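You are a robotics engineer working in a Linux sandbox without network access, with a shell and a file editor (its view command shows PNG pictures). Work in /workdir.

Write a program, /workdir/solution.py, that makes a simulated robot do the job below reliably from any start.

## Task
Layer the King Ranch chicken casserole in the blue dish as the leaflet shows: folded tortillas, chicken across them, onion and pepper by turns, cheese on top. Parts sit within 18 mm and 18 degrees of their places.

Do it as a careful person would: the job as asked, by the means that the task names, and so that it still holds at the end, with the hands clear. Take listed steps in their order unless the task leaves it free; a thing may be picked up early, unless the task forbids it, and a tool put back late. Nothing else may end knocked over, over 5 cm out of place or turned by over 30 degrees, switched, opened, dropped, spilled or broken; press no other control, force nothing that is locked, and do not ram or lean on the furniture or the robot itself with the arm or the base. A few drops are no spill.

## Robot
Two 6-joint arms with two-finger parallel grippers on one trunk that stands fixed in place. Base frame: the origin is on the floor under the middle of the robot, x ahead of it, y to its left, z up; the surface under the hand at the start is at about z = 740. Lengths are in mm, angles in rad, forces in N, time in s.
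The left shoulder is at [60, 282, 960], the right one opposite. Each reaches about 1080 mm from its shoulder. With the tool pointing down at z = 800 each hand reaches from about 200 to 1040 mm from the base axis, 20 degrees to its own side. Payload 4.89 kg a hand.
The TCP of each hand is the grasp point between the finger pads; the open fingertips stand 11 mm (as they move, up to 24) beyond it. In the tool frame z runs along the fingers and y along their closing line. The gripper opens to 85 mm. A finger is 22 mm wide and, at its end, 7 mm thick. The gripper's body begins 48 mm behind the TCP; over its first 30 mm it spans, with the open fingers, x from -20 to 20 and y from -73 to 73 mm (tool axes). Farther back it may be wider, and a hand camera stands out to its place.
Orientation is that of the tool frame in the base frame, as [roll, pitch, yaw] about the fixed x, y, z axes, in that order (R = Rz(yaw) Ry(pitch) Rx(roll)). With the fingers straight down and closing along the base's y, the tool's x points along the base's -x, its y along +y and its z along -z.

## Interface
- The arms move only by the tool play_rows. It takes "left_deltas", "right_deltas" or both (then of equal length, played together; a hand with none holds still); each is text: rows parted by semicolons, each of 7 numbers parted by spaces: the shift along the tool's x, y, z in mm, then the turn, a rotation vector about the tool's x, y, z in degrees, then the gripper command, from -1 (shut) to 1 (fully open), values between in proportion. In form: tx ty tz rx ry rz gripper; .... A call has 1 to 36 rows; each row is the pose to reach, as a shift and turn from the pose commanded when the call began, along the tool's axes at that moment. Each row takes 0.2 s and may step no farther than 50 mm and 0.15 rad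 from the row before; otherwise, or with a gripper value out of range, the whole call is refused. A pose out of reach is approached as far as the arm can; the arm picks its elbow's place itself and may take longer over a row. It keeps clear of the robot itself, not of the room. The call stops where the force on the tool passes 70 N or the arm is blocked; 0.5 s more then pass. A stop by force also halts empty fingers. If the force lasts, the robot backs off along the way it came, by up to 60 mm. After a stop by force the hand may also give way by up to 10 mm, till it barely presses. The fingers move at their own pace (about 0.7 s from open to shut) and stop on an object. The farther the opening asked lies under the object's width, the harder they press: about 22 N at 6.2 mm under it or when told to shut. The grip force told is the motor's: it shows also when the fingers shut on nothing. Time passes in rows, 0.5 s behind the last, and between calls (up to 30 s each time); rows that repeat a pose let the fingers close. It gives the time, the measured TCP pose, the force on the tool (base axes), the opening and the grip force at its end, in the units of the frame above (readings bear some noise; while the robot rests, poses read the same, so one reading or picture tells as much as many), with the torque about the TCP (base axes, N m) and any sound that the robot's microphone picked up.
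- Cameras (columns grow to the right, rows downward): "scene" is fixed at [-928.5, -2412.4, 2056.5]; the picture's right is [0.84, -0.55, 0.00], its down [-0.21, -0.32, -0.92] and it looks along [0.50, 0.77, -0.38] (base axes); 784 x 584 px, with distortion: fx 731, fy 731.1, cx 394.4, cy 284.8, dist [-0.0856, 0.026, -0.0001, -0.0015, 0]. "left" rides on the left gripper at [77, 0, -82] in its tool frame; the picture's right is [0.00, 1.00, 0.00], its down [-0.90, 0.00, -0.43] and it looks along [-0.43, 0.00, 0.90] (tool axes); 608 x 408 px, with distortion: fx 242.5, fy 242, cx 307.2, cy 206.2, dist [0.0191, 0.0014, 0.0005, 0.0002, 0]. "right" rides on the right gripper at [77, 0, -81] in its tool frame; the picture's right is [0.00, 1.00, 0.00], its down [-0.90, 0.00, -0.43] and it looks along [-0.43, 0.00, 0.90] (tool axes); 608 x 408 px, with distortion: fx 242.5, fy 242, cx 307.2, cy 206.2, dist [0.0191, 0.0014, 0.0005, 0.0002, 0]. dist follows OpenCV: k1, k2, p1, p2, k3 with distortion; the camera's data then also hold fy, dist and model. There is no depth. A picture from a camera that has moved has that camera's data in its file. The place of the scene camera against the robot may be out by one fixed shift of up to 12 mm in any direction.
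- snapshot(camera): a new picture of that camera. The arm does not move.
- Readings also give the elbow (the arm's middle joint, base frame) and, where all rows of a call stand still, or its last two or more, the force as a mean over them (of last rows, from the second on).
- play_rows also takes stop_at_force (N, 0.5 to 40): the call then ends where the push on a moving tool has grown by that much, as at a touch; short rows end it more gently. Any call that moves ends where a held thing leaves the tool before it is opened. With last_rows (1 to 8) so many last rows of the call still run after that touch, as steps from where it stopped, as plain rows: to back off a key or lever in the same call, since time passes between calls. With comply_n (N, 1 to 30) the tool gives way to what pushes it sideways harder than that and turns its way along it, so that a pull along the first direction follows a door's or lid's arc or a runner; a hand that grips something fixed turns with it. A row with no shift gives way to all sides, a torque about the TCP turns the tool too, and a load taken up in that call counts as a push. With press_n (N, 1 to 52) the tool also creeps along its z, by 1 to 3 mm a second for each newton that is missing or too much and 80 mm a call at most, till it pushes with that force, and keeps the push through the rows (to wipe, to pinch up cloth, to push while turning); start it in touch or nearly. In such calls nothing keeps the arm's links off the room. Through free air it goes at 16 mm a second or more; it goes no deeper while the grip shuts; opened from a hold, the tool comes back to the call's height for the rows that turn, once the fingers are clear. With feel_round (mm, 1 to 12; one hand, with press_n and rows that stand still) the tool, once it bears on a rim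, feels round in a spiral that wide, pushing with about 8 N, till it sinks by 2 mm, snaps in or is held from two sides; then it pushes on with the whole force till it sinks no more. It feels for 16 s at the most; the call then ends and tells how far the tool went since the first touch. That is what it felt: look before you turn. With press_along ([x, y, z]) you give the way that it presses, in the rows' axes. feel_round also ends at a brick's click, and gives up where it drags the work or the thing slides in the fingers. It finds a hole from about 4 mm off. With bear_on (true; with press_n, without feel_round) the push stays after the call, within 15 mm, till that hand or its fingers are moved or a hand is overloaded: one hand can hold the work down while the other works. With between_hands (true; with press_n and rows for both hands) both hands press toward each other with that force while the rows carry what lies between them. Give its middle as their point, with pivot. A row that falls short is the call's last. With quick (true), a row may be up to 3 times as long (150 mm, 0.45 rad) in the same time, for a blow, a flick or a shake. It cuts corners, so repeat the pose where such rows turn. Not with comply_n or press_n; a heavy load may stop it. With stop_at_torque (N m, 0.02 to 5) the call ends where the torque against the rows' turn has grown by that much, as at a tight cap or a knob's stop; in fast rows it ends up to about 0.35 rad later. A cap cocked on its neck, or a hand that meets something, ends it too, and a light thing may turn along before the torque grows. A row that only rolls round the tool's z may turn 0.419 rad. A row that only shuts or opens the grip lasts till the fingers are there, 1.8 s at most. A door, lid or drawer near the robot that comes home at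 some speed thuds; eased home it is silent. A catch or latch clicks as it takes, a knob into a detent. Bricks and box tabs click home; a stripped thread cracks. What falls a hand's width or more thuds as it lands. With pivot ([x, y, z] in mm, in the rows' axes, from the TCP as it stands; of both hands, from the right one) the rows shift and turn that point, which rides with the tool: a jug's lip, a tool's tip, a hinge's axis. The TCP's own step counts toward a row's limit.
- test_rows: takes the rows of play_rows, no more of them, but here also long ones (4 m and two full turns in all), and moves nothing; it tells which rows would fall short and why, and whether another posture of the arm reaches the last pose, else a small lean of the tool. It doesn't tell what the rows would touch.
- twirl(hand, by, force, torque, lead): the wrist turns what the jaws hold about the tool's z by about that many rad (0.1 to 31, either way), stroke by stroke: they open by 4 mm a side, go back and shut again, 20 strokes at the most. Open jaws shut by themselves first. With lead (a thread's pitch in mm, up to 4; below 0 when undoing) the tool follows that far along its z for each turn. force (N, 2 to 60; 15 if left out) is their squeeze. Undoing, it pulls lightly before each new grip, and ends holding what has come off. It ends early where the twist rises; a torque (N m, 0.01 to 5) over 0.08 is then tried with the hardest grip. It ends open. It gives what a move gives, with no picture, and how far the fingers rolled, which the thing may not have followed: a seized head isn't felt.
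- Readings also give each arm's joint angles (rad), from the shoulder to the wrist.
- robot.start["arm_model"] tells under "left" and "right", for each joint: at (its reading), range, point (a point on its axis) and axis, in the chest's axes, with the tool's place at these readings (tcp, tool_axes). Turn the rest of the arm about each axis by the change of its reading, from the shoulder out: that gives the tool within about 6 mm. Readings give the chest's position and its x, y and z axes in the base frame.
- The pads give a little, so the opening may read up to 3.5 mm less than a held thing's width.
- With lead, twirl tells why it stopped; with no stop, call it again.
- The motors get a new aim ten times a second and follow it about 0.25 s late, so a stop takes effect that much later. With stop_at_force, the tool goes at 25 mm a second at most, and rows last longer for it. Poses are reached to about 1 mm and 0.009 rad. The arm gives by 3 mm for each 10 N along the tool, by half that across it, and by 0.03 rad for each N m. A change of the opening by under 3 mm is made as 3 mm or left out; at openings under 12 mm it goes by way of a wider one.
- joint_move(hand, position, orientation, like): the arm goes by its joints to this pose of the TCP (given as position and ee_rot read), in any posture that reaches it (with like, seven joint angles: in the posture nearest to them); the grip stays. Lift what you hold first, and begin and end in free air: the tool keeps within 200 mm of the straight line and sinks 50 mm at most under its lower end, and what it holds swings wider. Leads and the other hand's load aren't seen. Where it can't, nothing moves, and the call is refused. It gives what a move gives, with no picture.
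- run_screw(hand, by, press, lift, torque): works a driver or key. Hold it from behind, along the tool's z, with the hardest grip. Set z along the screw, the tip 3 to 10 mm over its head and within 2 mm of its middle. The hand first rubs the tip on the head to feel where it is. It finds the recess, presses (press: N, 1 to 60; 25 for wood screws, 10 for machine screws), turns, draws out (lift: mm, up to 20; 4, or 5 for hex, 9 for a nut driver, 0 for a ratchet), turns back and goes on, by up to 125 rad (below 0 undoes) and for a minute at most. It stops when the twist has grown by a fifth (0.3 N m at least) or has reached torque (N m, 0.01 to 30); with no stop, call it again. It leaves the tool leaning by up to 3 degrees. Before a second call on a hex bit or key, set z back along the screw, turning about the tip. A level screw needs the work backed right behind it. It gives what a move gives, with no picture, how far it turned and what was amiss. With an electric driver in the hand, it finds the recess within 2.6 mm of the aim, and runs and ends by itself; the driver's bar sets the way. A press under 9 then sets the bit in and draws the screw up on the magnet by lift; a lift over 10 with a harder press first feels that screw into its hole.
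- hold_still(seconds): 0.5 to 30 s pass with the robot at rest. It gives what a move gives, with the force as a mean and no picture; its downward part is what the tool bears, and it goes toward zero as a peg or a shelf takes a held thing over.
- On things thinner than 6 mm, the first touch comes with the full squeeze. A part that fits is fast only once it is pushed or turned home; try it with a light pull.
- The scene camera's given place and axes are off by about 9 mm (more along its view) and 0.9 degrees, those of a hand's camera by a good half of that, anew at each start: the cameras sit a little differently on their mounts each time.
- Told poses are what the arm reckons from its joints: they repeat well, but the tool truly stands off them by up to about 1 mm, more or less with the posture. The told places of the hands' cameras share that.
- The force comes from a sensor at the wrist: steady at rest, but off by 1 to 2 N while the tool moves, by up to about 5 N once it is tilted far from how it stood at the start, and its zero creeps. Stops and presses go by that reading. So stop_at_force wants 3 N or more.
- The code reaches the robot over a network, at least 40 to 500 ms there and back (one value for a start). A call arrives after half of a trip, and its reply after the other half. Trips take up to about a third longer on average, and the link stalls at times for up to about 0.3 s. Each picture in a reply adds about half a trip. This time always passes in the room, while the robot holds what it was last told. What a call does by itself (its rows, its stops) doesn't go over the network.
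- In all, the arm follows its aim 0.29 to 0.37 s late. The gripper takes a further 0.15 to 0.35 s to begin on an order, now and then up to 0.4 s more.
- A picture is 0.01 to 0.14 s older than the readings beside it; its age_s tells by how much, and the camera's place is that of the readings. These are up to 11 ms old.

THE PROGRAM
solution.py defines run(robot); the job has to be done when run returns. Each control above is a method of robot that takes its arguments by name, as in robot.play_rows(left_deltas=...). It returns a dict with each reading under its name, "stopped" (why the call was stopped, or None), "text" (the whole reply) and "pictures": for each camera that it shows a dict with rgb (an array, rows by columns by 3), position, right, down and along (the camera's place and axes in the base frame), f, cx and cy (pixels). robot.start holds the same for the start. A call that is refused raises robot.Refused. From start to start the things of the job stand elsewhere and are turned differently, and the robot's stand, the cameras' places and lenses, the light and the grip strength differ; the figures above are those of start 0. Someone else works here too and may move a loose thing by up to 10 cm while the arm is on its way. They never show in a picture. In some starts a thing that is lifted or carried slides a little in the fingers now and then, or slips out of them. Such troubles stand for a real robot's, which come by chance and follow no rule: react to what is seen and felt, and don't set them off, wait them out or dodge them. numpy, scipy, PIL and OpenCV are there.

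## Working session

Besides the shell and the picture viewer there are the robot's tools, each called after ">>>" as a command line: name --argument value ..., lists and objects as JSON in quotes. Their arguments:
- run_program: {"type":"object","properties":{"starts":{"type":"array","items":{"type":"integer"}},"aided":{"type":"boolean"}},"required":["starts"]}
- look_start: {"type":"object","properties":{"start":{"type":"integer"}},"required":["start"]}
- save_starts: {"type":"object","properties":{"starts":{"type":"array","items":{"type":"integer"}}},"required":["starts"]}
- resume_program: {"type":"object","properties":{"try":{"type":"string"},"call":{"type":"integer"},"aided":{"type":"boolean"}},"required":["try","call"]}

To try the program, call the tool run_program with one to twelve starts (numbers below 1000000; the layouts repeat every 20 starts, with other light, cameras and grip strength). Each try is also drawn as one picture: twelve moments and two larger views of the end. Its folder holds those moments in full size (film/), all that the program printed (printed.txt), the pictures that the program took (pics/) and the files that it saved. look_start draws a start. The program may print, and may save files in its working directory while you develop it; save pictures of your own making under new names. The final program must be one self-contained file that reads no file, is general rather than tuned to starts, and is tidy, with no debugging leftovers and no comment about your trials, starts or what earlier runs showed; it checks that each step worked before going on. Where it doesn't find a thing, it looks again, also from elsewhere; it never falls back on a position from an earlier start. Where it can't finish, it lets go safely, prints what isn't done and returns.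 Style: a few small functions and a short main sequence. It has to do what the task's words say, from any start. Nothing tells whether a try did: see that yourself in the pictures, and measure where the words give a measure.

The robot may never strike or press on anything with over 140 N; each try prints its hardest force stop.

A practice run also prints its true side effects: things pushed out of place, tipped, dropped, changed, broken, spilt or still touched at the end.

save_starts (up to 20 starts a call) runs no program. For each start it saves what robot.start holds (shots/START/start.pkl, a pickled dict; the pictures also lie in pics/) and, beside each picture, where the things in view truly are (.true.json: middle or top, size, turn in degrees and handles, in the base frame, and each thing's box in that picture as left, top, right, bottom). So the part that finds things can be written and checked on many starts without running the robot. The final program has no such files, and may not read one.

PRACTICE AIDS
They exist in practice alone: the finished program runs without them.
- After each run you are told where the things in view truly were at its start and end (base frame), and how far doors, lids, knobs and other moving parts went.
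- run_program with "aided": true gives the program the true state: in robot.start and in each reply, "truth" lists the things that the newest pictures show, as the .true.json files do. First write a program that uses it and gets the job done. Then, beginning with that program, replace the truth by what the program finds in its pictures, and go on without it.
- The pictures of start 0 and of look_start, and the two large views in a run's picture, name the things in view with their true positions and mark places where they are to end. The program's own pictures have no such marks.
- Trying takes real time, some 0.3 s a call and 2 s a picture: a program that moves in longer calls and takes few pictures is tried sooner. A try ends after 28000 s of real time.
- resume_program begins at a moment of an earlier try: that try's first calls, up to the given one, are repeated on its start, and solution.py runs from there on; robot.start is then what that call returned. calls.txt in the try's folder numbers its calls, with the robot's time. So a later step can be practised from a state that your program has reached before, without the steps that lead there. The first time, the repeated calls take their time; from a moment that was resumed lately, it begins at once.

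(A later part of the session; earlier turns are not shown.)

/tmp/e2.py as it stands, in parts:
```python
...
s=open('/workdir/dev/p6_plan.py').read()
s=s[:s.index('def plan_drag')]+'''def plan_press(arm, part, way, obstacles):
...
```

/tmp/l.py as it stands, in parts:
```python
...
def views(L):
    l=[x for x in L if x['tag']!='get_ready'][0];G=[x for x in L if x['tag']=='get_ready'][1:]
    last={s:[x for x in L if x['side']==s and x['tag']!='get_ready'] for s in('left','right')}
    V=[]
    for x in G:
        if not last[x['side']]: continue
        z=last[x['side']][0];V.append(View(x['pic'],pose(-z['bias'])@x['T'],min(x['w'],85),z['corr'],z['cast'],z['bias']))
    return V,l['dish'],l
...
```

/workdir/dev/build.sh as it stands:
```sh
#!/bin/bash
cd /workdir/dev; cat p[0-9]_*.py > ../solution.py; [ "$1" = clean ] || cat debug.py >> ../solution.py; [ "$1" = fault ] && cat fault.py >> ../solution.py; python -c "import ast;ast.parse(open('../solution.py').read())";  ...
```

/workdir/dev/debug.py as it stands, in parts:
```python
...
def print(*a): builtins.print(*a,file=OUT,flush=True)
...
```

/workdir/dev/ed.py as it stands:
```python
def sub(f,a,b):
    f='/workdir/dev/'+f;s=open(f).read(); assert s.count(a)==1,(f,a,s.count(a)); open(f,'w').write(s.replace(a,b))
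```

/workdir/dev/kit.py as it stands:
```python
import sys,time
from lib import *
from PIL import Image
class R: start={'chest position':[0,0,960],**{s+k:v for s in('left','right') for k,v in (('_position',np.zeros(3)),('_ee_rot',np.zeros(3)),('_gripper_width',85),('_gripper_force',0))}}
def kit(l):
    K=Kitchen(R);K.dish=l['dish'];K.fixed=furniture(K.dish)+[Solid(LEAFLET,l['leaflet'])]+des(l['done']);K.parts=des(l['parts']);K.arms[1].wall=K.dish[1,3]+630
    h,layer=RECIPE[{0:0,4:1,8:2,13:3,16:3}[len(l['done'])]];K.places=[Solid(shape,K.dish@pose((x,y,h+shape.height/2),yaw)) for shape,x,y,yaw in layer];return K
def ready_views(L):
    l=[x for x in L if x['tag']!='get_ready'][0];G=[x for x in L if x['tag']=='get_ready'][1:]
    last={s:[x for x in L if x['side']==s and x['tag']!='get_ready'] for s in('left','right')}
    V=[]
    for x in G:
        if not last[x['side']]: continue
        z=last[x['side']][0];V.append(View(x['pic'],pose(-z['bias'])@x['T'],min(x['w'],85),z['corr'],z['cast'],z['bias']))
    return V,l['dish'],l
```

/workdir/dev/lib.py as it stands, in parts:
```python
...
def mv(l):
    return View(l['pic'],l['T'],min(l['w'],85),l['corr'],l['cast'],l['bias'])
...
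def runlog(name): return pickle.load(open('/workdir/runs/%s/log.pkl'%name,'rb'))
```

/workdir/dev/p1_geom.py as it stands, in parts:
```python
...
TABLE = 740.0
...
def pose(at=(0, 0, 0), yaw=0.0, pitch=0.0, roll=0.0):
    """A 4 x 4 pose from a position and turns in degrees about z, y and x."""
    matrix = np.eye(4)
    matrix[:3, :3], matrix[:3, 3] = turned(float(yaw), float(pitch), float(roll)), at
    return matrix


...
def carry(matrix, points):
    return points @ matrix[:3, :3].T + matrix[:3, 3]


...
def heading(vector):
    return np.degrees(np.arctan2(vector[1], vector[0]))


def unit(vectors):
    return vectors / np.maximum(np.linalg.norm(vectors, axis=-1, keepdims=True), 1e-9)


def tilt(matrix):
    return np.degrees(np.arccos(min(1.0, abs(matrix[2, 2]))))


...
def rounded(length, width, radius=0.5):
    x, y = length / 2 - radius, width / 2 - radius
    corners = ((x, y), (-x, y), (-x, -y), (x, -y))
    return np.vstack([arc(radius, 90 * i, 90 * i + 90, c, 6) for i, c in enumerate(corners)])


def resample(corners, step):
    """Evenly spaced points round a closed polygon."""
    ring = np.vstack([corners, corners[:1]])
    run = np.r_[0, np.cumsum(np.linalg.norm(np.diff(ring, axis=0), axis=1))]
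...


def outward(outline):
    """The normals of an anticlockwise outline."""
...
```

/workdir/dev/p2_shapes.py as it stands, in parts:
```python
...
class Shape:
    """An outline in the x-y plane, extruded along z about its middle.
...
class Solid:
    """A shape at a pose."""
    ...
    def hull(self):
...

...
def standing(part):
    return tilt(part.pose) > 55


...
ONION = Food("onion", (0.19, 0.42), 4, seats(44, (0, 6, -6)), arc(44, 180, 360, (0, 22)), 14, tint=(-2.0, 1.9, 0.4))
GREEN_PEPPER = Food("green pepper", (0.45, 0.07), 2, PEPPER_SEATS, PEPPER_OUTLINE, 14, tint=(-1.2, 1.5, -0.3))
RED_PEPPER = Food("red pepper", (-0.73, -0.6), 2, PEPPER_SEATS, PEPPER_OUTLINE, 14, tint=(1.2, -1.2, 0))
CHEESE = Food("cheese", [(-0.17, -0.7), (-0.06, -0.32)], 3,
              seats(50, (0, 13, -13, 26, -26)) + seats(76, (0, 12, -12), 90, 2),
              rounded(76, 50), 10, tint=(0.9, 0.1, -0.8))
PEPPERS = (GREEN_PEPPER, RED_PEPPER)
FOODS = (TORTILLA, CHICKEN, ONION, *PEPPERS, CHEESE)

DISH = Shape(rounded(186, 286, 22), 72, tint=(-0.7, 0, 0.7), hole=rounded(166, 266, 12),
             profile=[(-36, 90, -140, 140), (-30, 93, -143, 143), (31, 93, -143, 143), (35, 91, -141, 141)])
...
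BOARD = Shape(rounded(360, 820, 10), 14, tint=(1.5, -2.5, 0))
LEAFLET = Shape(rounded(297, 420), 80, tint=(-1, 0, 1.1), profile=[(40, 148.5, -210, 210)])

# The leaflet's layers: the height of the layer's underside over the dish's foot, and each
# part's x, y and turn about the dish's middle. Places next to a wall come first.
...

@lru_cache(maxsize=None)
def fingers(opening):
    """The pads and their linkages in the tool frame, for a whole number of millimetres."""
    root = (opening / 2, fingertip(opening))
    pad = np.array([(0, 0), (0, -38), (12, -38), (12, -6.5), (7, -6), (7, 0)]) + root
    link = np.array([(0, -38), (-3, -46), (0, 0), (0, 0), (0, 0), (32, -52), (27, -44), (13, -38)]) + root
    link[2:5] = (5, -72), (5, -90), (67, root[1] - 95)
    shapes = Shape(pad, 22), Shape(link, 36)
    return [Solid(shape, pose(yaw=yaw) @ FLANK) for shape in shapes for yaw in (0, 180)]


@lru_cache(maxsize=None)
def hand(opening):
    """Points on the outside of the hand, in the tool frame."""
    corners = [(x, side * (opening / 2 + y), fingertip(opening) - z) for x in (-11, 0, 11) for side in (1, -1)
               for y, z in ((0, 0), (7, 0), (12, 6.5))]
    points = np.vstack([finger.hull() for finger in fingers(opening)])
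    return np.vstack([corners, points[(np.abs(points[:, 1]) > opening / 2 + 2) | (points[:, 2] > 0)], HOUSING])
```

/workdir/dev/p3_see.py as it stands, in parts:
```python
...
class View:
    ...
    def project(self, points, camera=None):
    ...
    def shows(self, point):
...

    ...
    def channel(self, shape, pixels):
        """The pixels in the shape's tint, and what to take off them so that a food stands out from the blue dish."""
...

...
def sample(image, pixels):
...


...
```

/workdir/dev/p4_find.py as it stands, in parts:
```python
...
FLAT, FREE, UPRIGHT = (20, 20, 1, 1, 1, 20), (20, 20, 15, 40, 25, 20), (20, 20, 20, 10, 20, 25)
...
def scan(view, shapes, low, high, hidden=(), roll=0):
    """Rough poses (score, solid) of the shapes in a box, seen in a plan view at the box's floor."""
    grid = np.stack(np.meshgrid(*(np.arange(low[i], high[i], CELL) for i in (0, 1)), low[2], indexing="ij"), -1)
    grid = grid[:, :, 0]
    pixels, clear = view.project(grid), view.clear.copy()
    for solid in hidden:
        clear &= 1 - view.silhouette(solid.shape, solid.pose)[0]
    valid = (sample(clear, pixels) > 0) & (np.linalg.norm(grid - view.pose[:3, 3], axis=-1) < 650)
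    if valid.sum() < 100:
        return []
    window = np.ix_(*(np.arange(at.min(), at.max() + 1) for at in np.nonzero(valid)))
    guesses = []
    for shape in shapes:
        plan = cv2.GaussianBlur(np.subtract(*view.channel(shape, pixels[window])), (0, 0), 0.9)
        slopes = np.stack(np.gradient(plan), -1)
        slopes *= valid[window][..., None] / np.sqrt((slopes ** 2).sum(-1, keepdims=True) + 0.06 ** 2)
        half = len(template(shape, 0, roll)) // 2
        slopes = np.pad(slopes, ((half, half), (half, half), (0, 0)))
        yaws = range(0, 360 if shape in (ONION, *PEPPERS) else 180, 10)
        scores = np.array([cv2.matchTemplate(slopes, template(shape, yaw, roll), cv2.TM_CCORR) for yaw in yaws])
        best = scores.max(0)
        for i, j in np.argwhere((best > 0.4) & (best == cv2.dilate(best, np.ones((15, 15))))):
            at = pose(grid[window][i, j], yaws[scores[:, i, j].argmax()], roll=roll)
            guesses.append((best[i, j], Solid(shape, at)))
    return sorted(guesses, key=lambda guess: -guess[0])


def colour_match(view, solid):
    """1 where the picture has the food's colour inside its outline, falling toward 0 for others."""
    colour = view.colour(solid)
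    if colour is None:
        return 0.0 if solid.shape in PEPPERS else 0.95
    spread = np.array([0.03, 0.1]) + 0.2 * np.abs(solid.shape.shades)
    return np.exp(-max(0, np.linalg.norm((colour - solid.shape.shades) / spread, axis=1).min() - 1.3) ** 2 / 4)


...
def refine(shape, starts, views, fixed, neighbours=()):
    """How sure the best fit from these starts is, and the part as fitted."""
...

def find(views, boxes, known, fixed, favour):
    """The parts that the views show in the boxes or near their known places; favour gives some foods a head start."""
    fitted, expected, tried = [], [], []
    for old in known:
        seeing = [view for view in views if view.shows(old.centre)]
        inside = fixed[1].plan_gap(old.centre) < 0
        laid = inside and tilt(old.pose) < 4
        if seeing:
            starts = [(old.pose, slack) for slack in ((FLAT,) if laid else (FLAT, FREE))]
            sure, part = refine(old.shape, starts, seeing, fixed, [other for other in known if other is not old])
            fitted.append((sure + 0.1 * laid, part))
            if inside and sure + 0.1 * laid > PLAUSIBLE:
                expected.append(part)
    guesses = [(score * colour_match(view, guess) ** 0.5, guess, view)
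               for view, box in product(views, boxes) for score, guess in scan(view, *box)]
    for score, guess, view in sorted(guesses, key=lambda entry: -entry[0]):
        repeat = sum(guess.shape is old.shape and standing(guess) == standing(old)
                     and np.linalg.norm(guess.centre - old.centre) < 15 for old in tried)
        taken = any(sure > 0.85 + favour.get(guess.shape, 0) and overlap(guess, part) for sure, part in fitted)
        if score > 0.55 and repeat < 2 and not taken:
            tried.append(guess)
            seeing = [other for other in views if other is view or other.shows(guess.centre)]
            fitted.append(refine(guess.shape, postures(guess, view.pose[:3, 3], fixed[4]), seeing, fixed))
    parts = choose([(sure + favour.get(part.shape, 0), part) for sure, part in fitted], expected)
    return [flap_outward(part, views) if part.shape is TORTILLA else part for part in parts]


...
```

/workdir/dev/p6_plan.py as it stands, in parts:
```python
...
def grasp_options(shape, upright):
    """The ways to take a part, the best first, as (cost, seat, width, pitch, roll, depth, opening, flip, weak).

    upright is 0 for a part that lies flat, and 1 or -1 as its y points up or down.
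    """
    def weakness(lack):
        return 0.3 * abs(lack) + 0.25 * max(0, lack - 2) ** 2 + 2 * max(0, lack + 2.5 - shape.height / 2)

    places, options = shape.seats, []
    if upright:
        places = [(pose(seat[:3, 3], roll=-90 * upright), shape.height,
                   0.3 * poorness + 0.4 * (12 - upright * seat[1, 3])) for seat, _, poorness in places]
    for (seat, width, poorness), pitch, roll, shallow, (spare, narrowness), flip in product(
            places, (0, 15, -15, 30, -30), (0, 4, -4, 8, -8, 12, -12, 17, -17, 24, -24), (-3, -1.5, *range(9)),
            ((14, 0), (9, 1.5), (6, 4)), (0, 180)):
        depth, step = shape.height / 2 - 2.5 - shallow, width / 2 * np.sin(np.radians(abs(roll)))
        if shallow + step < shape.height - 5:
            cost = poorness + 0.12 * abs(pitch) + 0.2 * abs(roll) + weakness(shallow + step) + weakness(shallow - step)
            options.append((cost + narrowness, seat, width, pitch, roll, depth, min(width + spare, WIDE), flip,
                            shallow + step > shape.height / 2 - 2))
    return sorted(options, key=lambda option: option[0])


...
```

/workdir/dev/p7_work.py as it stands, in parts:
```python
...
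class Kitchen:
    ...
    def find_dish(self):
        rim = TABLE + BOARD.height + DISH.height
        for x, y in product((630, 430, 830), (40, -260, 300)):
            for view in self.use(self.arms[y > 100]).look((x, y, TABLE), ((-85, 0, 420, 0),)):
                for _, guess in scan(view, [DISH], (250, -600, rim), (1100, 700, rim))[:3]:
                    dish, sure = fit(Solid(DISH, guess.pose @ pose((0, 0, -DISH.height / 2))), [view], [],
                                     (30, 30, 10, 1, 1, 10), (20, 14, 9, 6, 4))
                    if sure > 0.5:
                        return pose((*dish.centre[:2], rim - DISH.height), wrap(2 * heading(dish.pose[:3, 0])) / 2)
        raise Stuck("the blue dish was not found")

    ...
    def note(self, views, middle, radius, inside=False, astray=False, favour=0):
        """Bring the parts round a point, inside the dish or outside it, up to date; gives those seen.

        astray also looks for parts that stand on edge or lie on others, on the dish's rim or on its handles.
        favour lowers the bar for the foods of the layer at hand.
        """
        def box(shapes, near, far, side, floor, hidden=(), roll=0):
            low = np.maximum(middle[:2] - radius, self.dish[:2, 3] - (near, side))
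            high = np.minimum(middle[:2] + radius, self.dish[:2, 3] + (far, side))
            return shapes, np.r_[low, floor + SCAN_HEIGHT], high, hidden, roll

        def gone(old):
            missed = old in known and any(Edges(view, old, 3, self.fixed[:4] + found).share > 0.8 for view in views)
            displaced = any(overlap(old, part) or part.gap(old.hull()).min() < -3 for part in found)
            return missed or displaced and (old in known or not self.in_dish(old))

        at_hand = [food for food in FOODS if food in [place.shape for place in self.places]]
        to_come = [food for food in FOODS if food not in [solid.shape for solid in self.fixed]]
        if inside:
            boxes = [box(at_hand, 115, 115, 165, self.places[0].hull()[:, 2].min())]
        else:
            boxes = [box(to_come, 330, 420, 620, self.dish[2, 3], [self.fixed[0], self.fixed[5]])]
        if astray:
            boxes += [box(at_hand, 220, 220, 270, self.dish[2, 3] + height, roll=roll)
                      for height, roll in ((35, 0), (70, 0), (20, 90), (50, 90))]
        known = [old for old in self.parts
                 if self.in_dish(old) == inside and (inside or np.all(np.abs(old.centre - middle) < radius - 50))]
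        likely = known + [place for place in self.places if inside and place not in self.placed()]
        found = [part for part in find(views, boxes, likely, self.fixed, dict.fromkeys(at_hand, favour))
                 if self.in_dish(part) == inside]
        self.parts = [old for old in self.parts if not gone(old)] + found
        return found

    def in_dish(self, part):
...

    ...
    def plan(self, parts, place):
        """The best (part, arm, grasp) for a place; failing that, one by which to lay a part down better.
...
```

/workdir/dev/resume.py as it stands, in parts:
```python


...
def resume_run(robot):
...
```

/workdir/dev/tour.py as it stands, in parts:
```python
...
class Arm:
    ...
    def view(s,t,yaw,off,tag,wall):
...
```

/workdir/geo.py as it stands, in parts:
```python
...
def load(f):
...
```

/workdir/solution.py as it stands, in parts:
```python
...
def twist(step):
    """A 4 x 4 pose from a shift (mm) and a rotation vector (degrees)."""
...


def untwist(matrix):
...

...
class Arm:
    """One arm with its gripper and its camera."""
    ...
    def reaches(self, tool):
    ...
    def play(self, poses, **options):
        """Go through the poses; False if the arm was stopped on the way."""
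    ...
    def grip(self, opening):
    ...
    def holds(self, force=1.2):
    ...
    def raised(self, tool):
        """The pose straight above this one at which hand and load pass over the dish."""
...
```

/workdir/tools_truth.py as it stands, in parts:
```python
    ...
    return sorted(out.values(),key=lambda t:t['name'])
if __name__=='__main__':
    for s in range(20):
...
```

```bash
cd /workdir; cut -c1-900 runs/031_start106/log.txt; ls runs/031_start106
```

```text
dish [581.  -29.6 754.    0.    0.   -0.1] bias [-2.6 -0.4  0. ] leaflet [973.1 -29.8 848.6] parts 0 [0, 0, 0, 0, 0, 0] cpu 24
  ASTRAY None ['cheese@[112.3 -55.9 779. ] y-95 t89 0.76 err [ -0.7  -5.5 -17. ] tilt 62'] cpu 2
  ASTRAY True ['cheese@[  0.5 -87.3 812.6] y91 t0 0.96 err [ 0.5  1.1 -0.4] tilt 0', 'cheese@[  0.9  86.9 812.5] y90 t0 0.95 err [ 0.9 -0.7 -0.5] tilt 0'] cpu 4
  ASTRAY None [] cpu 6
  seen che 0 -87 813 y91 t0 | che 1 87 813 y90 t0
  truth che 0 88 813 y90 t0 | che 0 -88 813 y-90 t0
[{'name': 'cheese slice', 'centre': [581.0, 58.0, 813.0], 'size': [76.0, 50.0, 10.0], 'yaw': 90.0, 'tilt': 0, 'foot_top_z': [808.0, 818.0]}, {'name': 'cheese slice', 'centre': [581.0, -118.0, 813.0], 'size': [76.0, 50.0, 10.0], 'yaw': -90.0, 'tilt': 0, 'foot_top_z': [808.0, 818.0]}, {'name': 'cheese slice', 'centre': [694.0, -80.0, 796.0], 'size': [76.0, 50.0, 10.0], 'yaw': 63.0, 'tilt': 62, 'foot_top_z': [754.0, 838.0]}]
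Traceback (most recent call last):
  File "solution.py", line 1278, in run
    try: _run(Proxy(robot))
         ~~~~^^^^^^^^^^^^^^
  File "solution.py", line 1311, in resume_run
    if EXTRA: EXTRA(K)
              ~~~~~^^^
  File "solution.py", line 1322, in EXTRA
    raise Exception('end')
Exception: end

RESULT worst 88 ['cheese 88 0 0']
END t=1080 cpu=38
calls.txt
film
film.png
log.pkl
log.txt
pics
printed.txt
solution.py
```

```bash
cd /workdir/dev; ./build.sh; grep -h "ASTRAY" ../runs/*/log.txt | grep -oE "[a-z ]+@\[[^]]*\] y-?[0-9]+ t[0-9]+ [0-9.]+ err \[[^]]*\] tilt [0-9]+" | awk '$NF>10' | cut -c1-110 | awk '{k=$1 int($NF/5); if(!(k in s)){s[k]=1; print}}' | head -50; cat fault.py
```

```text
1295 ../solution.py
tortilla@[269.3 350.4 753.1] y90 t20 0.96 err [ 0.3  0.1 -0.9] tilt 21
onion@[-131.8 -223.8  755.7] y96 t3 0.97 err [-3.5  1.5  1.7] tilt 21
tortilla@[ 65.  219.8 773.4] y2 t9 0.84 err [ 0.7 -0.   1.4] tilt 170
green pepper@[-66.3 367.2 760.8] y-98 t0 0.98 err [-1.7 -0.6 -0.2] tilt 180
red pepper@[184.7 402.7 758.6] y135 t19 0.96 err [-4.7 -1.1 -0.4] tilt 33
red pepper@[ 50.7 221.9 764.8] y-54 t88 0.93 err [-0.7  0.1 -1.2] tilt 90
chicken@[ 144.  -182.5  763.1] y81 t0 0.98 err [-0.3  0.5  0.1] tilt 180
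tortilla@[ 83.8 174.7 763.1] y-179 t4 0.84 err [-0.9 -0.3  2.1] tilt 180
chicken@[  63.7 -205.8  774.1] y93 t41 0.84 err [ 2.  -0.7 -1.9] tilt 90
chicken@[-28.6 -79.6 787.4] y91 t0 0.94 err [-0.3 -0.6  2.4] tilt 180
green pepper@[-108.9  506.7  750.5] y-161 t89 0.98 err [ 1.1  0.9 -1.5] tilt 90
red pepper@[149.6 421.7 755.7] y-76 t13 0.97 err [ 2.5 -0.1 -2.3] tilt 14
onion@[ -16.7 -408.1  760.5] y112 t18 0.98 err [-0.8  1.4 -0.5] tilt 18
tortilla@[ 24.1 -34.  800.4] y-1 t28 0.75 err [0.4 1.  1.4] tilt 28
onion@[ 258.1 -404.2  756.5] y25 t20 0.89 err [-0.5  0.8 -1.5] tilt 20
chicken@[-49.4 -78.  797.3] y-115 t87 0.72 err [ 0.4  1.5 -0.7] tilt 90
chicken@[-49.2 -78.1 797.2] y-115 t87 0.72 err [ 0.6  1.4 -0.8] tilt 90
onion@[   4.3 -247.8  760.5] y-153 t0 0.98 err [ 1.1  1.4 -0.5] tilt 180
cheese@[ 62.8  16.3 813.3] y91 t47 0.78 err [-0.3  0.5 -0.7] tilt 41
chicken@[  31.3 -202.2  798.5] y93 t45 0.95 err [ 1.   1.3 -0.5] tilt 45
chicken@[-21.1 -84.3 808.8] y94 t27 0.90 err [ 0.7  1.2 -1.2] tilt 28
red pepper@[ 38.8 113.8 817.3] y-25 t20 0.77 err [ 0.6  2.3 -1.7] tilt 22
onion@[-121.9 -421.6  755.9] y110 t30 0.89 err [-0.3 -1.1  0.9] tilt 24
cheese@[112.3 -55.9 779. ] y-95 t89 0.76 err [ -0.7  -5.5 -17. ] tilt 62

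# ---- fault injection
import random
_travel=Arm.travel
RNG=[None]
def travel(self,goal):
    K=STATE['K']
    if RNG[0] is None: RNG[0]=random.Random(int(1000*self.pose[0,3]+self.opening*77)+int(K.arms[1].pose[1,3]*100))
    R=RNG[0]
    if self.load and STATE['tag']=='put' and self.holds() and K.fixed[1].plan_gap(goal[:3,3])<0 and K.fixed[1].plan_gap(self.pose[:3,3])>29.9 and not STATE.get('skip') and R.random()<0.4:
        a,b=self.raised(self.pose),goal
        fs=[f for f in np.linspace(0,1,60) if K.fixed[1].plan_gap(a[:3,3]*(1-f)+b[:3,3]*f)<29.9 or f>0.999]
        f=R.uniform(max(0,fs[0]-0.15),1)
        mid=a@twist(untwist(np.linalg.inv(a)@b)*f)
        if not self.reaches(mid): mid=pose(mid[:3,3]-b[:3,3])@b
        _travel(self,self.raised(mid));ask=self.asked;self.asked=min(85,ask+25);self.play([self.pose]*3);self.grip(ask)
        print('  FAULT dropped at',self.pose[:3,3]-STATE['D']);STATE['skip']=True
        return False
    if self.load and STATE['tag']=='put': STATE['skip']=False
    return _travel(self,goal)
Arm.travel=travel
```

>>> run_program --starts '[104,56]' --aided true

```text
start 104: the program ran to its end; ended at 923 s after 370 calls; force stops 0; side effects: none; picture: runs/032_start104/film.png
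truly, at the start (base frame, mm): folded tortilla middle [675.0, 310.0, 761.0], turned 92.0 degrees; folded tortilla middle [665.0, 375.0, 761.0], turned -90.0 degrees; folded tortilla middle [835.0, 295.0, 761.0], turned -90.0 degrees; folded tortilla middle [835.0, 375.0, 761.0], turned -90.0 degrees; chicken piece middle [585.0, -153.0, 763.0], turned 158.0 degrees; chicken piece middle [710.0, -186.0, 763.0], turned -90.0 degrees; chicken piece middle [790.0, -186.0, 763.0], turned -90.0 degrees; chicken piece middle [883.0, -176.0, 763.0], turned -109.0 degrees; half onion slice middle [560.0, -342.0, 759.0], turned -68.0 degrees; half onion slice middle [806.0, -334.0, 761.0], turned 162.0 degrees; half onion slice middle [926.0, -292.0, 761.0], turned -71.0 degrees; green pepper strip middle [649.0, 474.0, 761.0], turned -58.0 degrees; red pepper strip middle [842.0, 496.0, 747.0], turned -106.0 degrees; cheese slice middle [865.0, 205.0, 759.0], turned -127.0 degrees; cheese slice middle [837.0, 63.0, 759.0], turned -126.0 degrees; cheese slice middle [845.0, -55.0, 759.0], turned -10.0 degrees
truly, at the end (base frame, mm): folded tortilla middle [681.0, 101.0, 769.0], turned -90.0 degrees; folded tortilla middle [681.0, 39.0, 769.0], turned -90.0 degrees; folded tortilla middle [681.0, 164.0, 769.0], turned -90.0 degrees; folded tortilla middle [680.0, -23.0, 769.0], turned -91.0 degrees; chicken piece middle [712.0, 130.0, 785.0], turned 90.0 degrees; chicken piece middle [645.0, 132.0, 785.0], turned -90.0 degrees; chicken piece middle [713.0, 8.0, 785.0], turned -91.0 degrees; chicken piece middle [646.0, 8.0, 785.0], turned -89.0 degrees; half onion slice middle [681.0, -27.0, 801.0], turned -90.0 degrees; half onion slice middle [677.0, 167.0, 801.0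], turned -90.0 degrees; half onion slice middle [680.0, 69.0, 801.0], turned -90.0 degrees; green pepper strip middle [680.0, 117.0, 801.0], turned -90.0 degrees; red pepper strip middle [680.0, 23.0, 801.0], turned -88.0 degrees; cheese slice middle [681.0, -18.0, 813.0], turned -90.0 degrees; cheese slice middle [680.0, 69.0, 813.0], turned -90.0 degrees; cheese slice middle [678.0, 157.0, 813.0], turned -91.0 degrees

start 56: the program ran to its end; ended at 947 s after 438 calls; force stops 0; side effects: none; picture: runs/032_start56/film.png
truly, at the start (base frame, mm): folded tortilla middle [577.0, 249.0, 761.0], turned -90.0 degrees; folded tortilla middle [565.0, 325.0, 761.0], turned -90.0 degrees; folded tortilla middle [735.0, 245.0, 761.0], turned -90.0 degrees; folded tortilla middle [780.0, 412.0, 761.0], turned 41.0 degrees; chicken piece middle [455.0, -362.0, 760.0], turned 1.0 degrees; chicken piece middle [610.0, -236.0, 763.0], turned -90.0 degrees; chicken piece middle [690.0, -236.0, 763.0], turned -90.0 degrees; chicken piece middle [770.0, -236.0, 763.0], turned -90.0 degrees; half onion slice middle [448.0, -214.0, 756.0], turned 21.0 degrees; half onion slice middle [610.0, -387.0, 761.0], turned -140.0 degrees; half onion slice middle [771.0, -378.0, 761.0], turned -62.0 degrees; green pepper strip middle [565.0, 395.0, 761.0], turned -90.0 degrees; red pepper strip middle [673.0, 412.0, 761.0], turned -4.0 degrees; cheese slice middle [785.0, 128.0, 759.0], turned -90.0 degrees; cheese slice middle [727.0, 24.0, 759.0], turned 4.0 degrees; cheese slice middle [755.0, -82.0, 759.0], turned -79.0 degrees
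truly, at the end (base frame, mm): folded tortilla middle [580.0, -12.0, 769.0], turned -91.0 degrees; folded tortilla middle [580.0, 52.0, 769.0], turned -90.0 degrees; folded tortilla middle [581.0, -75.0, 769.0], turned -90.0 degrees; folded tortilla middle [578.0, 112.0, 769.0], turned -90.0 degrees; chicken piece middle [612.0, -40.0, 785.0], turned 87.0 degrees; chicken piece middle [547.0, -42.0, 785.0], turned -90.0 degrees; chicken piece middle [546.0, 82.0, 785.0], turned -91.0 degrees; chicken piece middle [614.0, 82.0, 785.0], turned -89.0 degrees; half onion slice middle [580.0, 20.0, 801.0], turned -90.0 degrees; half onion slice middle [580.0, -79.0, 801.0], turned -90.0 degrees; half onion slice middle [579.0, 117.0, 801.0], turned -89.0 degrees; green pepper strip middle [580.0, 68.0, 801.0], turned -90.0 degrees; red pepper strip middle [579.0, -32.0, 801.0], turned -90.0 degrees; cheese slice middle [580.0, 20.0, 813.0], turned -91.0 degrees; cheese slice middle [580.0, 108.0, 813.0], turned 91.0 degrees; cheese slice middle [580.0, -67.0, 813.0], turned -90.0 degrees
```

```bash
cd /workdir; for s in 104 56; do echo == $s; grep -E "SLID|STOP|False|GONE|SEARCH|REGRASP|> None|put None|RESULT|Trace|Error|DRAG|FAULT|Not fin|END" runs/032_start$s/log.txt | cut -c1-200; grep "grip" runs/032_start$s/log.txt | awk '$5+0>0.9{printf "%s>%s(%s) ",$2,$4,$5}'; echo; done
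```

```text
== 104
  pick False last 0.25 18.1
RESULT worst 4 []
END t=923 cpu=135
44.5>47.2(11.8N) 44.5>47.2(11.8N) 44.5>47.2(14.4N) 44.5>47.2(11.3N) 40.4>42.8(10.9N) 40.4>42.8(11.7N) 40.4>42.8(11.5N) 40.4>42.8(11.1N) 40.0>42.4(11.5N) 7.0>8.8(26.1N) 40.0>42.8(10.9N) 7.0>9.6(24.2N) 40.0>42.4(11.1N) 47.0>49.7(13.7N) 47.0>49.7(14.6N) 47.0>49.7(11.8N) 
== 56
  SEARCH [0, 4, 3, 1, 1, 3]
   STOP 157 put stopped in row 4 (right hand): the held thing left the tool; the comma [610.3, -203.0, 867.8] [-0.6, -0.3, -0.3] 40.5 0.0
  put None
  DRAG False onion@[-131.5 -234.1  753.9] y111 t28 cpu 3
   STOP 399 put stopped in row 4 (right hand): the held thing left the tool; the comma [768.6, 105.5, 869.2] [0.0, 0.2, 0.4] 47.1 0.0
  put None
RESULT worst 5 []
END t=947 cpu=188
44.5>48.0(6.4N) 44.5>48.0(6.1N) 44.5>48.0(7.3N) 44.5>48.0(6.7N) 40.4>43.5(6.7N) 40.4>43.5(6.3N) 40.4>44.1(5.9N) 40.4>43.5(5.6N) 40.4>43.5(6.4N) 40.0>43.2(5.7N) 7.0>9.6(4.9N) 40.0>43.2(5.3N) 7.0>9.3(5.0N) 40.0>44.1(7.3N) 47.0>50.1(4.2N) 47.0>49.5(4.5N) 47.0>50.1(4.7N) 47.0>50.1(5.6N) 
```

```bash
cd /workdir/dev; mkdir -p old/v32; cp p*.py old/v32/; cat > /tmp/lean.py <<'EOF'
import sys; sys.path.insert(0,'/workdir/dev')
from kit import *

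def leanings(shape, wall, floor):
    """Poses in which the shape stands at a floor's height and leans on a wall: the outside of the dish or its inside."""
    side = 1 if wall.shape is DISH else -1
    foot = resample(carry(wall.pose, np.insert(wall.shape.outline, 2, 0, 1))[:, :2], 9)
    along = np.array([pose((*at, floor), heading(side * normal)) for at, normal in zip(foot, outward(foot))])
    stances = []
    for lean, spin in product((35, 50, 65, 80), range(0, 360 if shape in (ONION, *PEPPERS) else 180, 15)):
        turn = pose(pitch=lean) @ pose(yaw=spin)
        points = carry(turn, shape.hull)
        low = points[:, 2].min()
        below_rim = points[points[:, 2] - low + floor < RIM]
        stances.append(pose((-below_rim[:, 0].min(), 0, -low)) @ turn)
    return (along[:, None] @ np.array(stances)).reshape(-1, 4, 4)
RIM=826

def contrast(view, shape, poses):
    """For each of many poses, roughly what share of the shape's outline stands out in the view."""
    outline = resample(shape.outline - 3 * outward(shape.outline), 12)
    pixels = view.project(np.einsum("nij,kj->nki", poses[:, :3, :2], outline) + poses[:, None, :3, 3])
    normals = unit(np.roll(pixels, -1, 1) - np.roll(pixels, 1, 1))[..., ::-1] * (1, -1)
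    rays = view.pose[:3, 3] - poses[:, :3, 3]
    reach = np.sign((rays * poses[:, :3, 2]).sum(1)) * view.picture["f"] / np.linalg.norm(rays, axis=1)
    beyond = pixels - normals * (reach * (shape.height / 2 + 5))[:, None, None]
    inner, outer = (np.subtract(*view.channel(shape, at)) for at in (pixels, beyond))
    return (np.tanh((inner - outer) / 0.2) * sample(view.clear, pixels) * sample(view.clear, beyond)).mean(1)

if __name__=='__main__':
    L=runlog('031_start106');print([(i,l['tag']) for i,l in enumerate(L) if l['tag']!='get_ready'])
    I=[i for i,l in enumerate(L) if l['tag']!='get_ready']
    K=kit(L[I[-1]])
    for idx in (I[:3],I[3:7],I[7:10],I[7:13]):
        V=[mv(L[i]) for i in idx];t=time.time()
        P=leanings(CHEESE,K.fixed[0],754)
        S=np.array([contrast(v,CHEESE,P) for v in V]);s=np.sort(S,0)[-2:].mean(0)
        print(idx,len(P),time.time()-t)
        for j in np.argsort(-s)[:6]:
            seeing=[v for v in V if v.shows(P[j][:3,3])]
            su,p=refine(CHEESE,[(P[j],FREE)],seeing,K.fixed)
            print('%.2f'%s[j],P[j][:3,3],'%.0f'%tilt(P[j]),'->%.2f'%su,p.centre,'%.0f'%tilt(p.pose),'xz %.2f yz %.2f'%tuple(p.pose[2,:2]))
EOF
python /tmp/lean.py
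```

```text
[(15, ''), (16, ''), (17, ''), (18, 'inspect'), (19, 'inspect'), (20, 'inspect'), (21, 'inspect'), (22, ''), (23, ''), (24, ''), (25, ''), (26, ''), (27, ''), (28, '')]
[15, 16, 17] 4800 0.13969683647155762
1.00 [692.5 -80.8 796.5] 65 ->0.87 [695.  -80.3 793.2] 60 xz -0.64 yz 0.58
1.00 [692.5 -80.8 795.9] 65 ->0.87 [695.  -80.3 793.2] 60 xz -0.64 yz 0.58
1.00 [694.8 -80.8 792.5] 65 ->0.87 [695.  -80.3 793.2] 60 xz -0.64 yz 0.58
1.00 [694.8 -80.8 791.8] 65 ->0.74 [695.9 -81.4 789.6] 59 xz 0.32 yz 0.80
0.99 [692.5 -89.8 796.5] 65 ->0.74 [688.1 -85.3 810.3] 63 xz -0.72 yz 0.51
0.99 [694.  -80.8 794.5] 65 ->0.71 [690.8 -77.1 803. ] 61 xz -0.78 yz 0.41
[18, 19, 20, 21] 4800 0.18063783645629883
0.95 [705.4 -98.9 790. ] 50 ->0.61 [703.  -99.8 789.7] 54 xz 0.79 yz 0.13
0.91 [706.2 -89.8 790.5] 50 ->0.90 [696.8 -91.5 793.6] 60 xz 0.69 yz 0.53
0.91 [705.4 -89.8 789.6] 50 ->0.95 [695.3 -80.2 794.4] 60 xz -0.66 yz 0.56
0.90 [706.1 -98.9 790.5] 50 ->0.88 [693.4 -99.6 795.6] 62 xz 0.60 yz 0.65
0.88 [705.4 -80.8 789.6] 50 ->0.95 [695.  -80.3 794.5] 60 xz -0.66 yz 0.56
0.87 [693.8 -98.9 794.9] 65 ->0.71 [696.8 -96.7 791.9] 61 xz 0.76 yz 0.42
[22, 23, 24] 4800 0.13570880889892578
1.00 [692.5 -80.8 795.9] 65 ->0.94 [695.2 -80.3 793.6] 62 xz -0.65 yz 0.59
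1.00 [692.5 -80.8 796.5] 65 ->0.94 [695.2 -80.3 793.6] 62 xz -0.65 yz 0.60
0.98 [694.5 -89.8 790.6] 65 ->0.58 [693.4 -85.4 796.7] 63 xz -0.81 yz 0.37
0.98 [692.5 -89.8 796.5] 65 ->0.94 [695.2 -80.3 793.6] 62 xz -0.65 yz 0.59
0.95 [694.8 -89.8 792.5] 65 ->0.94 [695.2 -80.3 793.6] 62 xz -0.65 yz 0.60
0.95 [694.8 -80.8 792.5] 65 ->0.94 [695.2 -80.3 793.6] 62 xz -0.65 yz 0.59
[22, 23, 24, 25, 26, 27] 4800 0.2513716220855713
1.00 [692.5 -80.8 795.9] 65 ->0.95 [695.1 -80.2 793.8] 62 xz -0.65 yz 0.60
1.00 [692.5 -80.8 796.5] 65 ->0.95 [695.1 -80.2 793.8] 62 xz -0.65 yz 0.60
0.98 [694.5 -89.8 790.6] 65 ->0.56 [693.7 -83.8 795.9] 62 xz -0.76 yz 0.46
0.98 [692.5 -89.8 796.5] 65 ->0.95 [695.1 -80.2 793.8] 62 xz -0.65 yz 0.60
0.95 [694.8 -89.8 792.5] 65 ->0.95 [695.1 -80.2 793.8] 62 xz -0.65 yz 0.60
0.95 [694.8 -80.8 792.5] 65 ->0.95 [695.1 -80.2 793.8] 62 xz -0.65 yz 0.60
```

```bash
cd /workdir/dev; cat > /tmp/e2.py <<'EOF'
import sys; sys.path.insert(0,'/workdir/dev')
from ed import sub
sub('p4_find.py','''def colour_match(view, solid):''','''@lru_cache(maxsize=None)
def leanings(shape, wall, floor):
    """The poses in which the shape, with its foot at the floor's height, leans on the dish's outer or inner wall."""
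    side, stances = 1 if wall.shape is DISH else -1, []
    for lean, spin in product((35, 50, 65, 80), range(0, 360 if shape in LOPSIDED else 180, 15)):
        turn = pose(pitch=lean) @ pose(yaw=spin)
        x, _, z = carry(turn, shape.hull).T
        stances.append(pose((-x[z - z.min() < RIM - floor].min(), 0, floor - z.min())) @ turn)
    foot = resample(carry(wall.pose, np.insert(wall.shape.outline, 2, 0, 1))[:, :2], 9)
    spots = np.array([pose((*at, 0), heading(side * normal)) for at, normal in zip(foot, outward(foot))])
    return (spots[:, None] @ np.array(stances)).reshape(-1, 4, 4)


def scan_wall(views, shape, wall, floor):
    """The few poses against a wall of the dish in which the shape's outline stands out best in the views."""
    poses, outline = leanings(shape, wall, floor), resample(shape.outline - 3 * outward(shape.outline), 12)
    points, scores = outline @ poses[:, :3, :2].transpose(0, 2, 1) + poses[:, None, :3, 3], []
    for view in views:
        pixels, rays = view.project(points), view.pose[:3, 3] - poses[:, :3, 3]
        per_mm = np.sign((rays * poses[:, :3, 2]).sum(1)) * view.picture["f"] / np.linalg.norm(rays, axis=1)
        normals = unit(np.roll(pixels, -1, 1) - np.roll(pixels, 1, 1))[..., ::-1] * (-1, 1) * per_mm[:, None, None]
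        beyond = pixels + normals * (shape.height / 2 + 5)
        inner, outer = (np.subtract(*view.channel(shape, at)) for at in (pixels, beyond))
        scores.append((np.tanh(3 * (inner - outer)) * sample(view.clear, pixels) * sample(view.clear, beyond)).mean(1))
    best, guesses = np.sort(scores, 0)[-2:].mean(0), []
    while len(guesses) < 8 and best.max() > 0.55:
        guesses.append(Solid(shape, poses[best.argmax()]))
        distances = np.linalg.norm(poses[:, :3, 3] - guesses[-1].centre, axis=1)
        best[best.argmax()] = 0
        best[distances < 30] -= 0.04
    return guesses


def colour_match(view, solid):''')
sub('p4_find.py','360 if shape in (ONION, *PEPPERS) else 180, 10)','360 if shape in LOPSIDED else 180, 10)')
sub('p2_shapes.py','''PEPPERS = (GREEN_PEPPER, RED_PEPPER)
''','''PEPPERS = (GREEN_PEPPER, RED_PEPPER)
LOPSIDED = (ONION, *PEPPERS)
''')
sub('p2_shapes.py','''LEAFLET = Shape(rounded(297, 420), 80, tint=(-1, 0, 1.1), profile=[(40, 148.5, -210, 210)])
''','''LEAFLET = Shape(rounded(297, 420), 80, tint=(-1, 0, 1.1), profile=[(40, 148.5, -210, 210)])
RIM = TABLE + BOARD.height + DISH.height
''')
sub('p7_work.py','''        rim = TABLE + BOARD.height + DISH.height
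''','')
sub('p7_work.py','(250, -600, rim), (1100, 700, rim))','(250, -600, RIM), (1100, 700, RIM))')
sub('p7_work.py','rim - DISH.height), wrap','RIM - DISH.height), wrap')
sub('p2_shapes.py','''    return tilt(part.pose) > 55''','''    """Whether a part stands on its long edge."""
    return abs(part.pose[2, 1]) > 0.8''')
sub('p4_find.py','''def find(views, boxes, known, fixed, favour):
    """The parts that the views show in the boxes or near their known places; favour gives some foods a head start."""
    fitted, expected, tried = [], [], []
''','''def find(views, boxes, known, hints, fixed, favour):
    """The parts that the views show in the boxes or near known or hinted poses; favour gives foods a head start."""
    fitted, expected, tried = [], [], []
    for hint in hints:
        seeing = [view for view in views if view.shows(hint.centre)]
        fitted += [refine(hint.shape, [(hint.pose, FREE)], seeing, fixed)] if seeing else []
''')
sub('p7_work.py','''        if inside:
            boxes = [box(at_hand, 115, 115, 165, self.places[0].hull()[:, 2].min())]
        else:
            boxes = [box(to_come, 330, 420, 620, self.dish[2, 3], [self.fixed[0], self.fixed[5]])]
''','''        if inside:
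            floor = self.places[0].hull()[:, 2].min()
            boxes = [box(at_hand, 115, 115, 165, floor)]
        else:
            floor = self.dish[2, 3]
            boxes = [box(to_come, 330, 420, 620, floor, [self.fixed[0], self.fixed[5]])]
        hints = [hint for food in at_hand if astray or favour
                 for hint in scan_wall(views, food, self.fixed[inside], floor)]
''')
sub('p7_work.py','find(views, boxes, likely, self.fixed,','find(views, boxes, likely, hints, self.fixed,')
sub('p7_work.py','''astray also looks for parts that stand on edge or lie on others, on the dish's rim or on its handles.''','''astray also looks for parts that stand on edge, lean on the dish or lie on others, its rim or its handles.''')
sub('p6_plan.py','''    places, options = shape.seats, []
    if upright:
''','''    places, pitches, options = shape.seats, (0, 15, -15, 30, -30, 45, -45), []
    if upright:
        pitches = pitches[:5]
''')
sub('p6_plan.py','places, (0, 15, -15, 30, -30), (0, 4,','places, pitches, (0, 4,')
EOF
python /tmp/e2.py; cat /tmp/a4.py; cat > /tmp/l2.py <<'EOF'
import sys; sys.path.insert(0,'/workdir/dev')
from kit import *
L=runlog('031_start106')
for idx in ((15,16,17),(18,19,20,21),(22,23,24)):
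    K=kit(L[28]);K.parts=[p for p in K.parts if K.in_dish(p)];t=time.time()
    f=K.note([mv(L[i]) for i in idx],K.dish[:3,3]+(80,-60,0),260,astray=True)
    print([(p.shape.name,p.centre,tilt(p.pose)) for p in f],time.time()-t)
p=f[0];pl=K.places[2];t=time.time()
r=K.plan([p],pl);print(r and (r[1].side,r[2].cost,tilt(r[2].tool),r[2].tool[:3,3],r[2].goal,r[2].weak,r[2].held.pose),time.time()-t)
EOF
python /tmp/l2.py
```

```text
# replay all inspections: compare with the truth
import sys;sys.path.insert(0,'/workdir/dev');sys.path.insert(0,'/tmp')
from kit import *
from n import groups
import glob,os
from multiprocessing import Pool
def one(name):
    out=[]
    try: L=runlog(name)
    except Exception: return out
    for g in groups(L):
        l=L[g[0]]
        if l['tag']!='inspect' or l.get('leaflet') is None or not l['truth']: continue
        K=kit(l);V=[mv(L[i]) for i in g];ast=len(g)>2
        T=[t for t in L[g[-1]]['truth'] if t['name'] in KIND and KIND[t['name']] in [p.shape for p in K.places] and K.fixed[1].plan_gap(np.array(t['centre']))<15]
        F=K.note(V,K.dish[:3,3],280,inside=True,astray=ast)
        F=[p for p in K.parts if K.in_dish(p)];msg=[]
        for t in T:
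            c=[p for p in F if p.shape is KIND[t['name']] and np.linalg.norm(p.centre-t['centre'])<7 and abs(tilt(p.pose)-min(t['tilt'],180-t['tilt']))<10]
            if c: F.remove(c[0])
            else: msg.append('MISS %s %s t%d'%(t['name'][:7],np.array(t['centre'])-K.dish[:3,3],t['tilt']))
        for p in F: msg.append('EXTRA %s %s t%.0f %.2f'%(p.shape.name[:7],p.centre-K.dish[:3,3],tilt(p.pose),getattr(p,'sure',-1)))
        out.append((name,l['n'],len(g),msg))
    return out
names=sorted(os.path.basename(p) for pat in sys.argv[1:] for p in glob.glob('/workdir/runs/'+pat))
with Pool(2) as P_: R=sum(P_.map(one,names,1),[])
print(len(R),'inspections',sum(bool(r[3]) for r in R),'bad')
for r in R:
    if r[3]: print(*r[:3],' | '.join(r[3])[:210])
[('cheese', array([695. , -80.3, 793.2]), np.float64(60.07013979007972))] 2.0357675552368164
[('cheese', array([695. , -80.3, 794.5]), np.float64(59.88963402917274))] 6.445411920547485
[('cheese', array([695.2, -80.3, 793.6]), np.float64(62.03211865538161))] 2.180039405822754
('right', np.float64(10.063725917459909), np.float64(42.86765417988739), array([711.9, -78.5, 800.2]), array([[  0. ,  -1. ,   0. , 581. ],
       [  1. ,   0. ,   0. , -29.6],
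       [  0. ,   0. ,   1. , 813. ],
       [  0. ,   0. ,   0. ,   1. ]]), np.False_, array([[-0.9, -0. , -0.5, 11.3],
       [ 0. ,  1. ,  0. ,  0. ],
       [ 0.5, -0. , -0.9, 14.1],
       [ 0. ,  0. ,  0. ,  1. ]])) 3.577147960662842
```

```bash
cd /workdir/dev; ./build.sh; cat resume.py >> ../solution.py; echo "LAYER=3;SPOT=(80,-60,0)" >> ../solution.py
cat > wallfault.py <<'EOF'

# ---- fault injection over the wall
import random
_travel=Arm.travel
RNG=[None]
def wd(K,p): return max(abs(p[0]-K.dish[0,3])-93,abs(p[1]-K.dish[1,3])-143)
def travel(self,goal):
    K=STATE['K']
    if RNG[0] is None: RNG[0]=random.Random(int(1000*self.pose[0,3]+self.opening*77)+int(K.arms[1].pose[1,3]*100))
    R=RNG[0]
    if self.load and STATE['tag']=='put' and self.holds() and wd(K,goal[:3,3])<0 and wd(K,self.pose[:3,3])>25 and not STATE.get('skip') and R.random()<0.5:
        a,b=self.raised(self.pose),goal;d=R.uniform(-14,22)
        mids=[a@twist(untwist(np.linalg.inv(a)@b)*f) for f in np.linspace(0,1,200)]
        mid=min(mids,key=lambda m:abs(wd(K,(m@self.load.pose)[:3,3])-d))
        if not self.reaches(mid): mid=pose(mid[:3,3]-b[:3,3])@b
        _travel(self,self.raised(mid));ask=self.asked;self.asked=min(85,ask+25);self.play([self.pose]*3);self.grip(ask)
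        print('  FAULT dropped',self.load.shape.name,'d %.0f'%d,self.pose[:3,3]-STATE['D']);STATE['skip']=True
        return False
    if self.load and STATE['tag']=='put': STATE['skip']=False
    return _travel(self,goal)
Arm.travel=travel
EOF
```

```text
1338 ../solution.py
```

>>> resume_program --try "024_start106" --call 393 --aided true

```text
start 106: the program ran to its end; ended at 1115 s after 70 calls; force stops 0; side effects: none; picture: runs/033_start106/film.png
truly, at the start (base frame, mm): folded tortilla middle [565.0, 195.0, 761.0], turned -90.0 degrees; folded tortilla middle [485.0, 273.0, 761.0], turned 83.0 degrees; folded tortilla middle [735.0, 195.0, 761.0], turned -90.0 degrees; folded tortilla middle [735.0, 275.0, 761.0], turned -90.0 degrees; chicken piece middle [506.0, -301.0, 763.0], turned 28.0 degrees; chicken piece middle [610.0, -286.0, 763.0], turned -90.0 degrees; chicken piece middle [690.0, -286.0, 763.0], turned -90.0 degrees; chicken piece middle [788.0, -324.0, 763.0], turned 152.0 degrees; half onion slice middle [466.0, -451.0, 758.0], turned 17.0 degrees; half onion slice middle [650.0, -398.0, 761.0], turned -90.0 degrees; half onion slice middle [832.0, -449.0, 758.0], turned -8.0 degrees; green pepper strip middle [482.0, 368.0, 761.0], turned 110.0 degrees; red pepper strip middle [700.0, 368.0, 761.0], turned 101.0 degrees; cheese slice middle [763.0, 98.0, 759.0], turned 139.0 degrees; cheese slice middle [819.0, -31.0, 759.0], turned -96.0 degrees; cheese slice middle [788.0, -124.0, 759.0], turned 8.0 degrees
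truly, at the end (base frame, mm): folded tortilla middle [580.0, -62.0, 769.0], turned -90.0 degrees; folded tortilla middle [577.0, 62.0, 769.0], turned -90.0 degrees; folded tortilla middle [580.0, -124.0, 769.0], turned -89.0 degrees; folded tortilla middle [580.0, 2.0, 769.0], turned -90.0 degrees; chicken piece middle [615.0, 32.0, 785.0], turned 92.0 degrees; chicken piece middle [547.0, 32.0, 785.0], turned -90.0 degrees; chicken piece middle [614.0, -92.0, 785.0], turned -91.0 degrees; chicken piece middle [546.0, -90.0, 785.0], turned 90.0 degrees; half onion slice middle [581.0, -30.0, 801.0], turned -90.0 degrees; half onion slice middle [580.0, -127.0, 801.0], turned -89.0 degrees; half onion slice middle [581.0, 60.0, 801.0], turned -90.0 degrees; green pepper strip middle [578.0, 17.0, 801.0], turned -90.0 degrees; red pepper strip middle [578.0, -81.0, 801.0], turned -91.0 degrees; cheese slice middle [581.0, 58.0, 813.0], turned 90.0 degrees; cheese slice middle [581.0, -118.0, 813.0], turned -90.0 degrees; cheese slice middle [580.0, -32.0, 813.0], turned 89.0 degrees
```

```bash
cd /workdir; cut -c1-260 runs/033_start106/log.txt | grep -v "^\[{" | tail -30; cd dev; ./build.sh; cat wallfault.py >> ../solution.py
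```

```text
dish [580.9 -29.5 754.    0.    0.   -0.1] bias [-2.4 -0.3  0. ] leaflet [973.2 -29.8 848.5] parts 0 [0, 0, 0, 0, 0, 0] cpu 25
  ASTRAY None ['cheese@[114.1 -50.9 793. ] y60 t60 0.86 err [ 1.  -0.4 -3. ] tilt 62'] cpu 2
  ASTRAY True ['cheese@[  0.8  86.9 812.6] y90 t0 0.95 err [ 0.8 -0.6 -0.4] tilt 0', 'cheese@[  0.4 -87.4 812.6] y90 t0 0.95 err [ 0.3  1.1 -0.4] tilt 0'] cpu 5
  ASTRAY None ['cheese@[112.8 -50.3 795.7] y64 t60 0.97 err [-0.3  0.2 -0.3] tilt 62'] cpu 10
  seen che 1 87 813 y90 t0 | che 0 -87 813 y90 t0
  truth che 0 88 813 y90 t0 | che 0 -88 813 y-90 t0
  plan 1 cheese@[  0.   0. 813.] y90 t0 -> right cost 12.2 open 64 tilt 42 held [-22.5   0.   33.6]  cpu 3
#51 t=1067 examine cheese@[114.2 -50.7 793.8] y62 t61 0.96 err [ 1.1 -0.2 -2.2] tilt 62
  plan 1 cheese@[  0.   0. 813.] y90 t0 -> right cost 10.0 open 64 tilt 42 held [11.3  0.  14.1]  cpu 2
   grip 47.0 -> 49.5 10.9N
  pick True last 0.98 2.7
   inhand err [ 1.2  0.8 -1.7] yaw -0 tilt 2 0 
   grip 55.0 -> 55.1 0.0N
  put cheese@[  0.   0. 813.] y90 t0
  seen che 0 -2 813 y89 t0 | che 0 -87 813 y90 t0 | che 1 87 813 y90 t1
  truth che 0 88 813 y90 t0 | che 0 -88 813 y-90 t0 | che -1 -2 813 y89 t0
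RESULT worst 8 []
END t=1114 cpu=50
1338 ../solution.py
```

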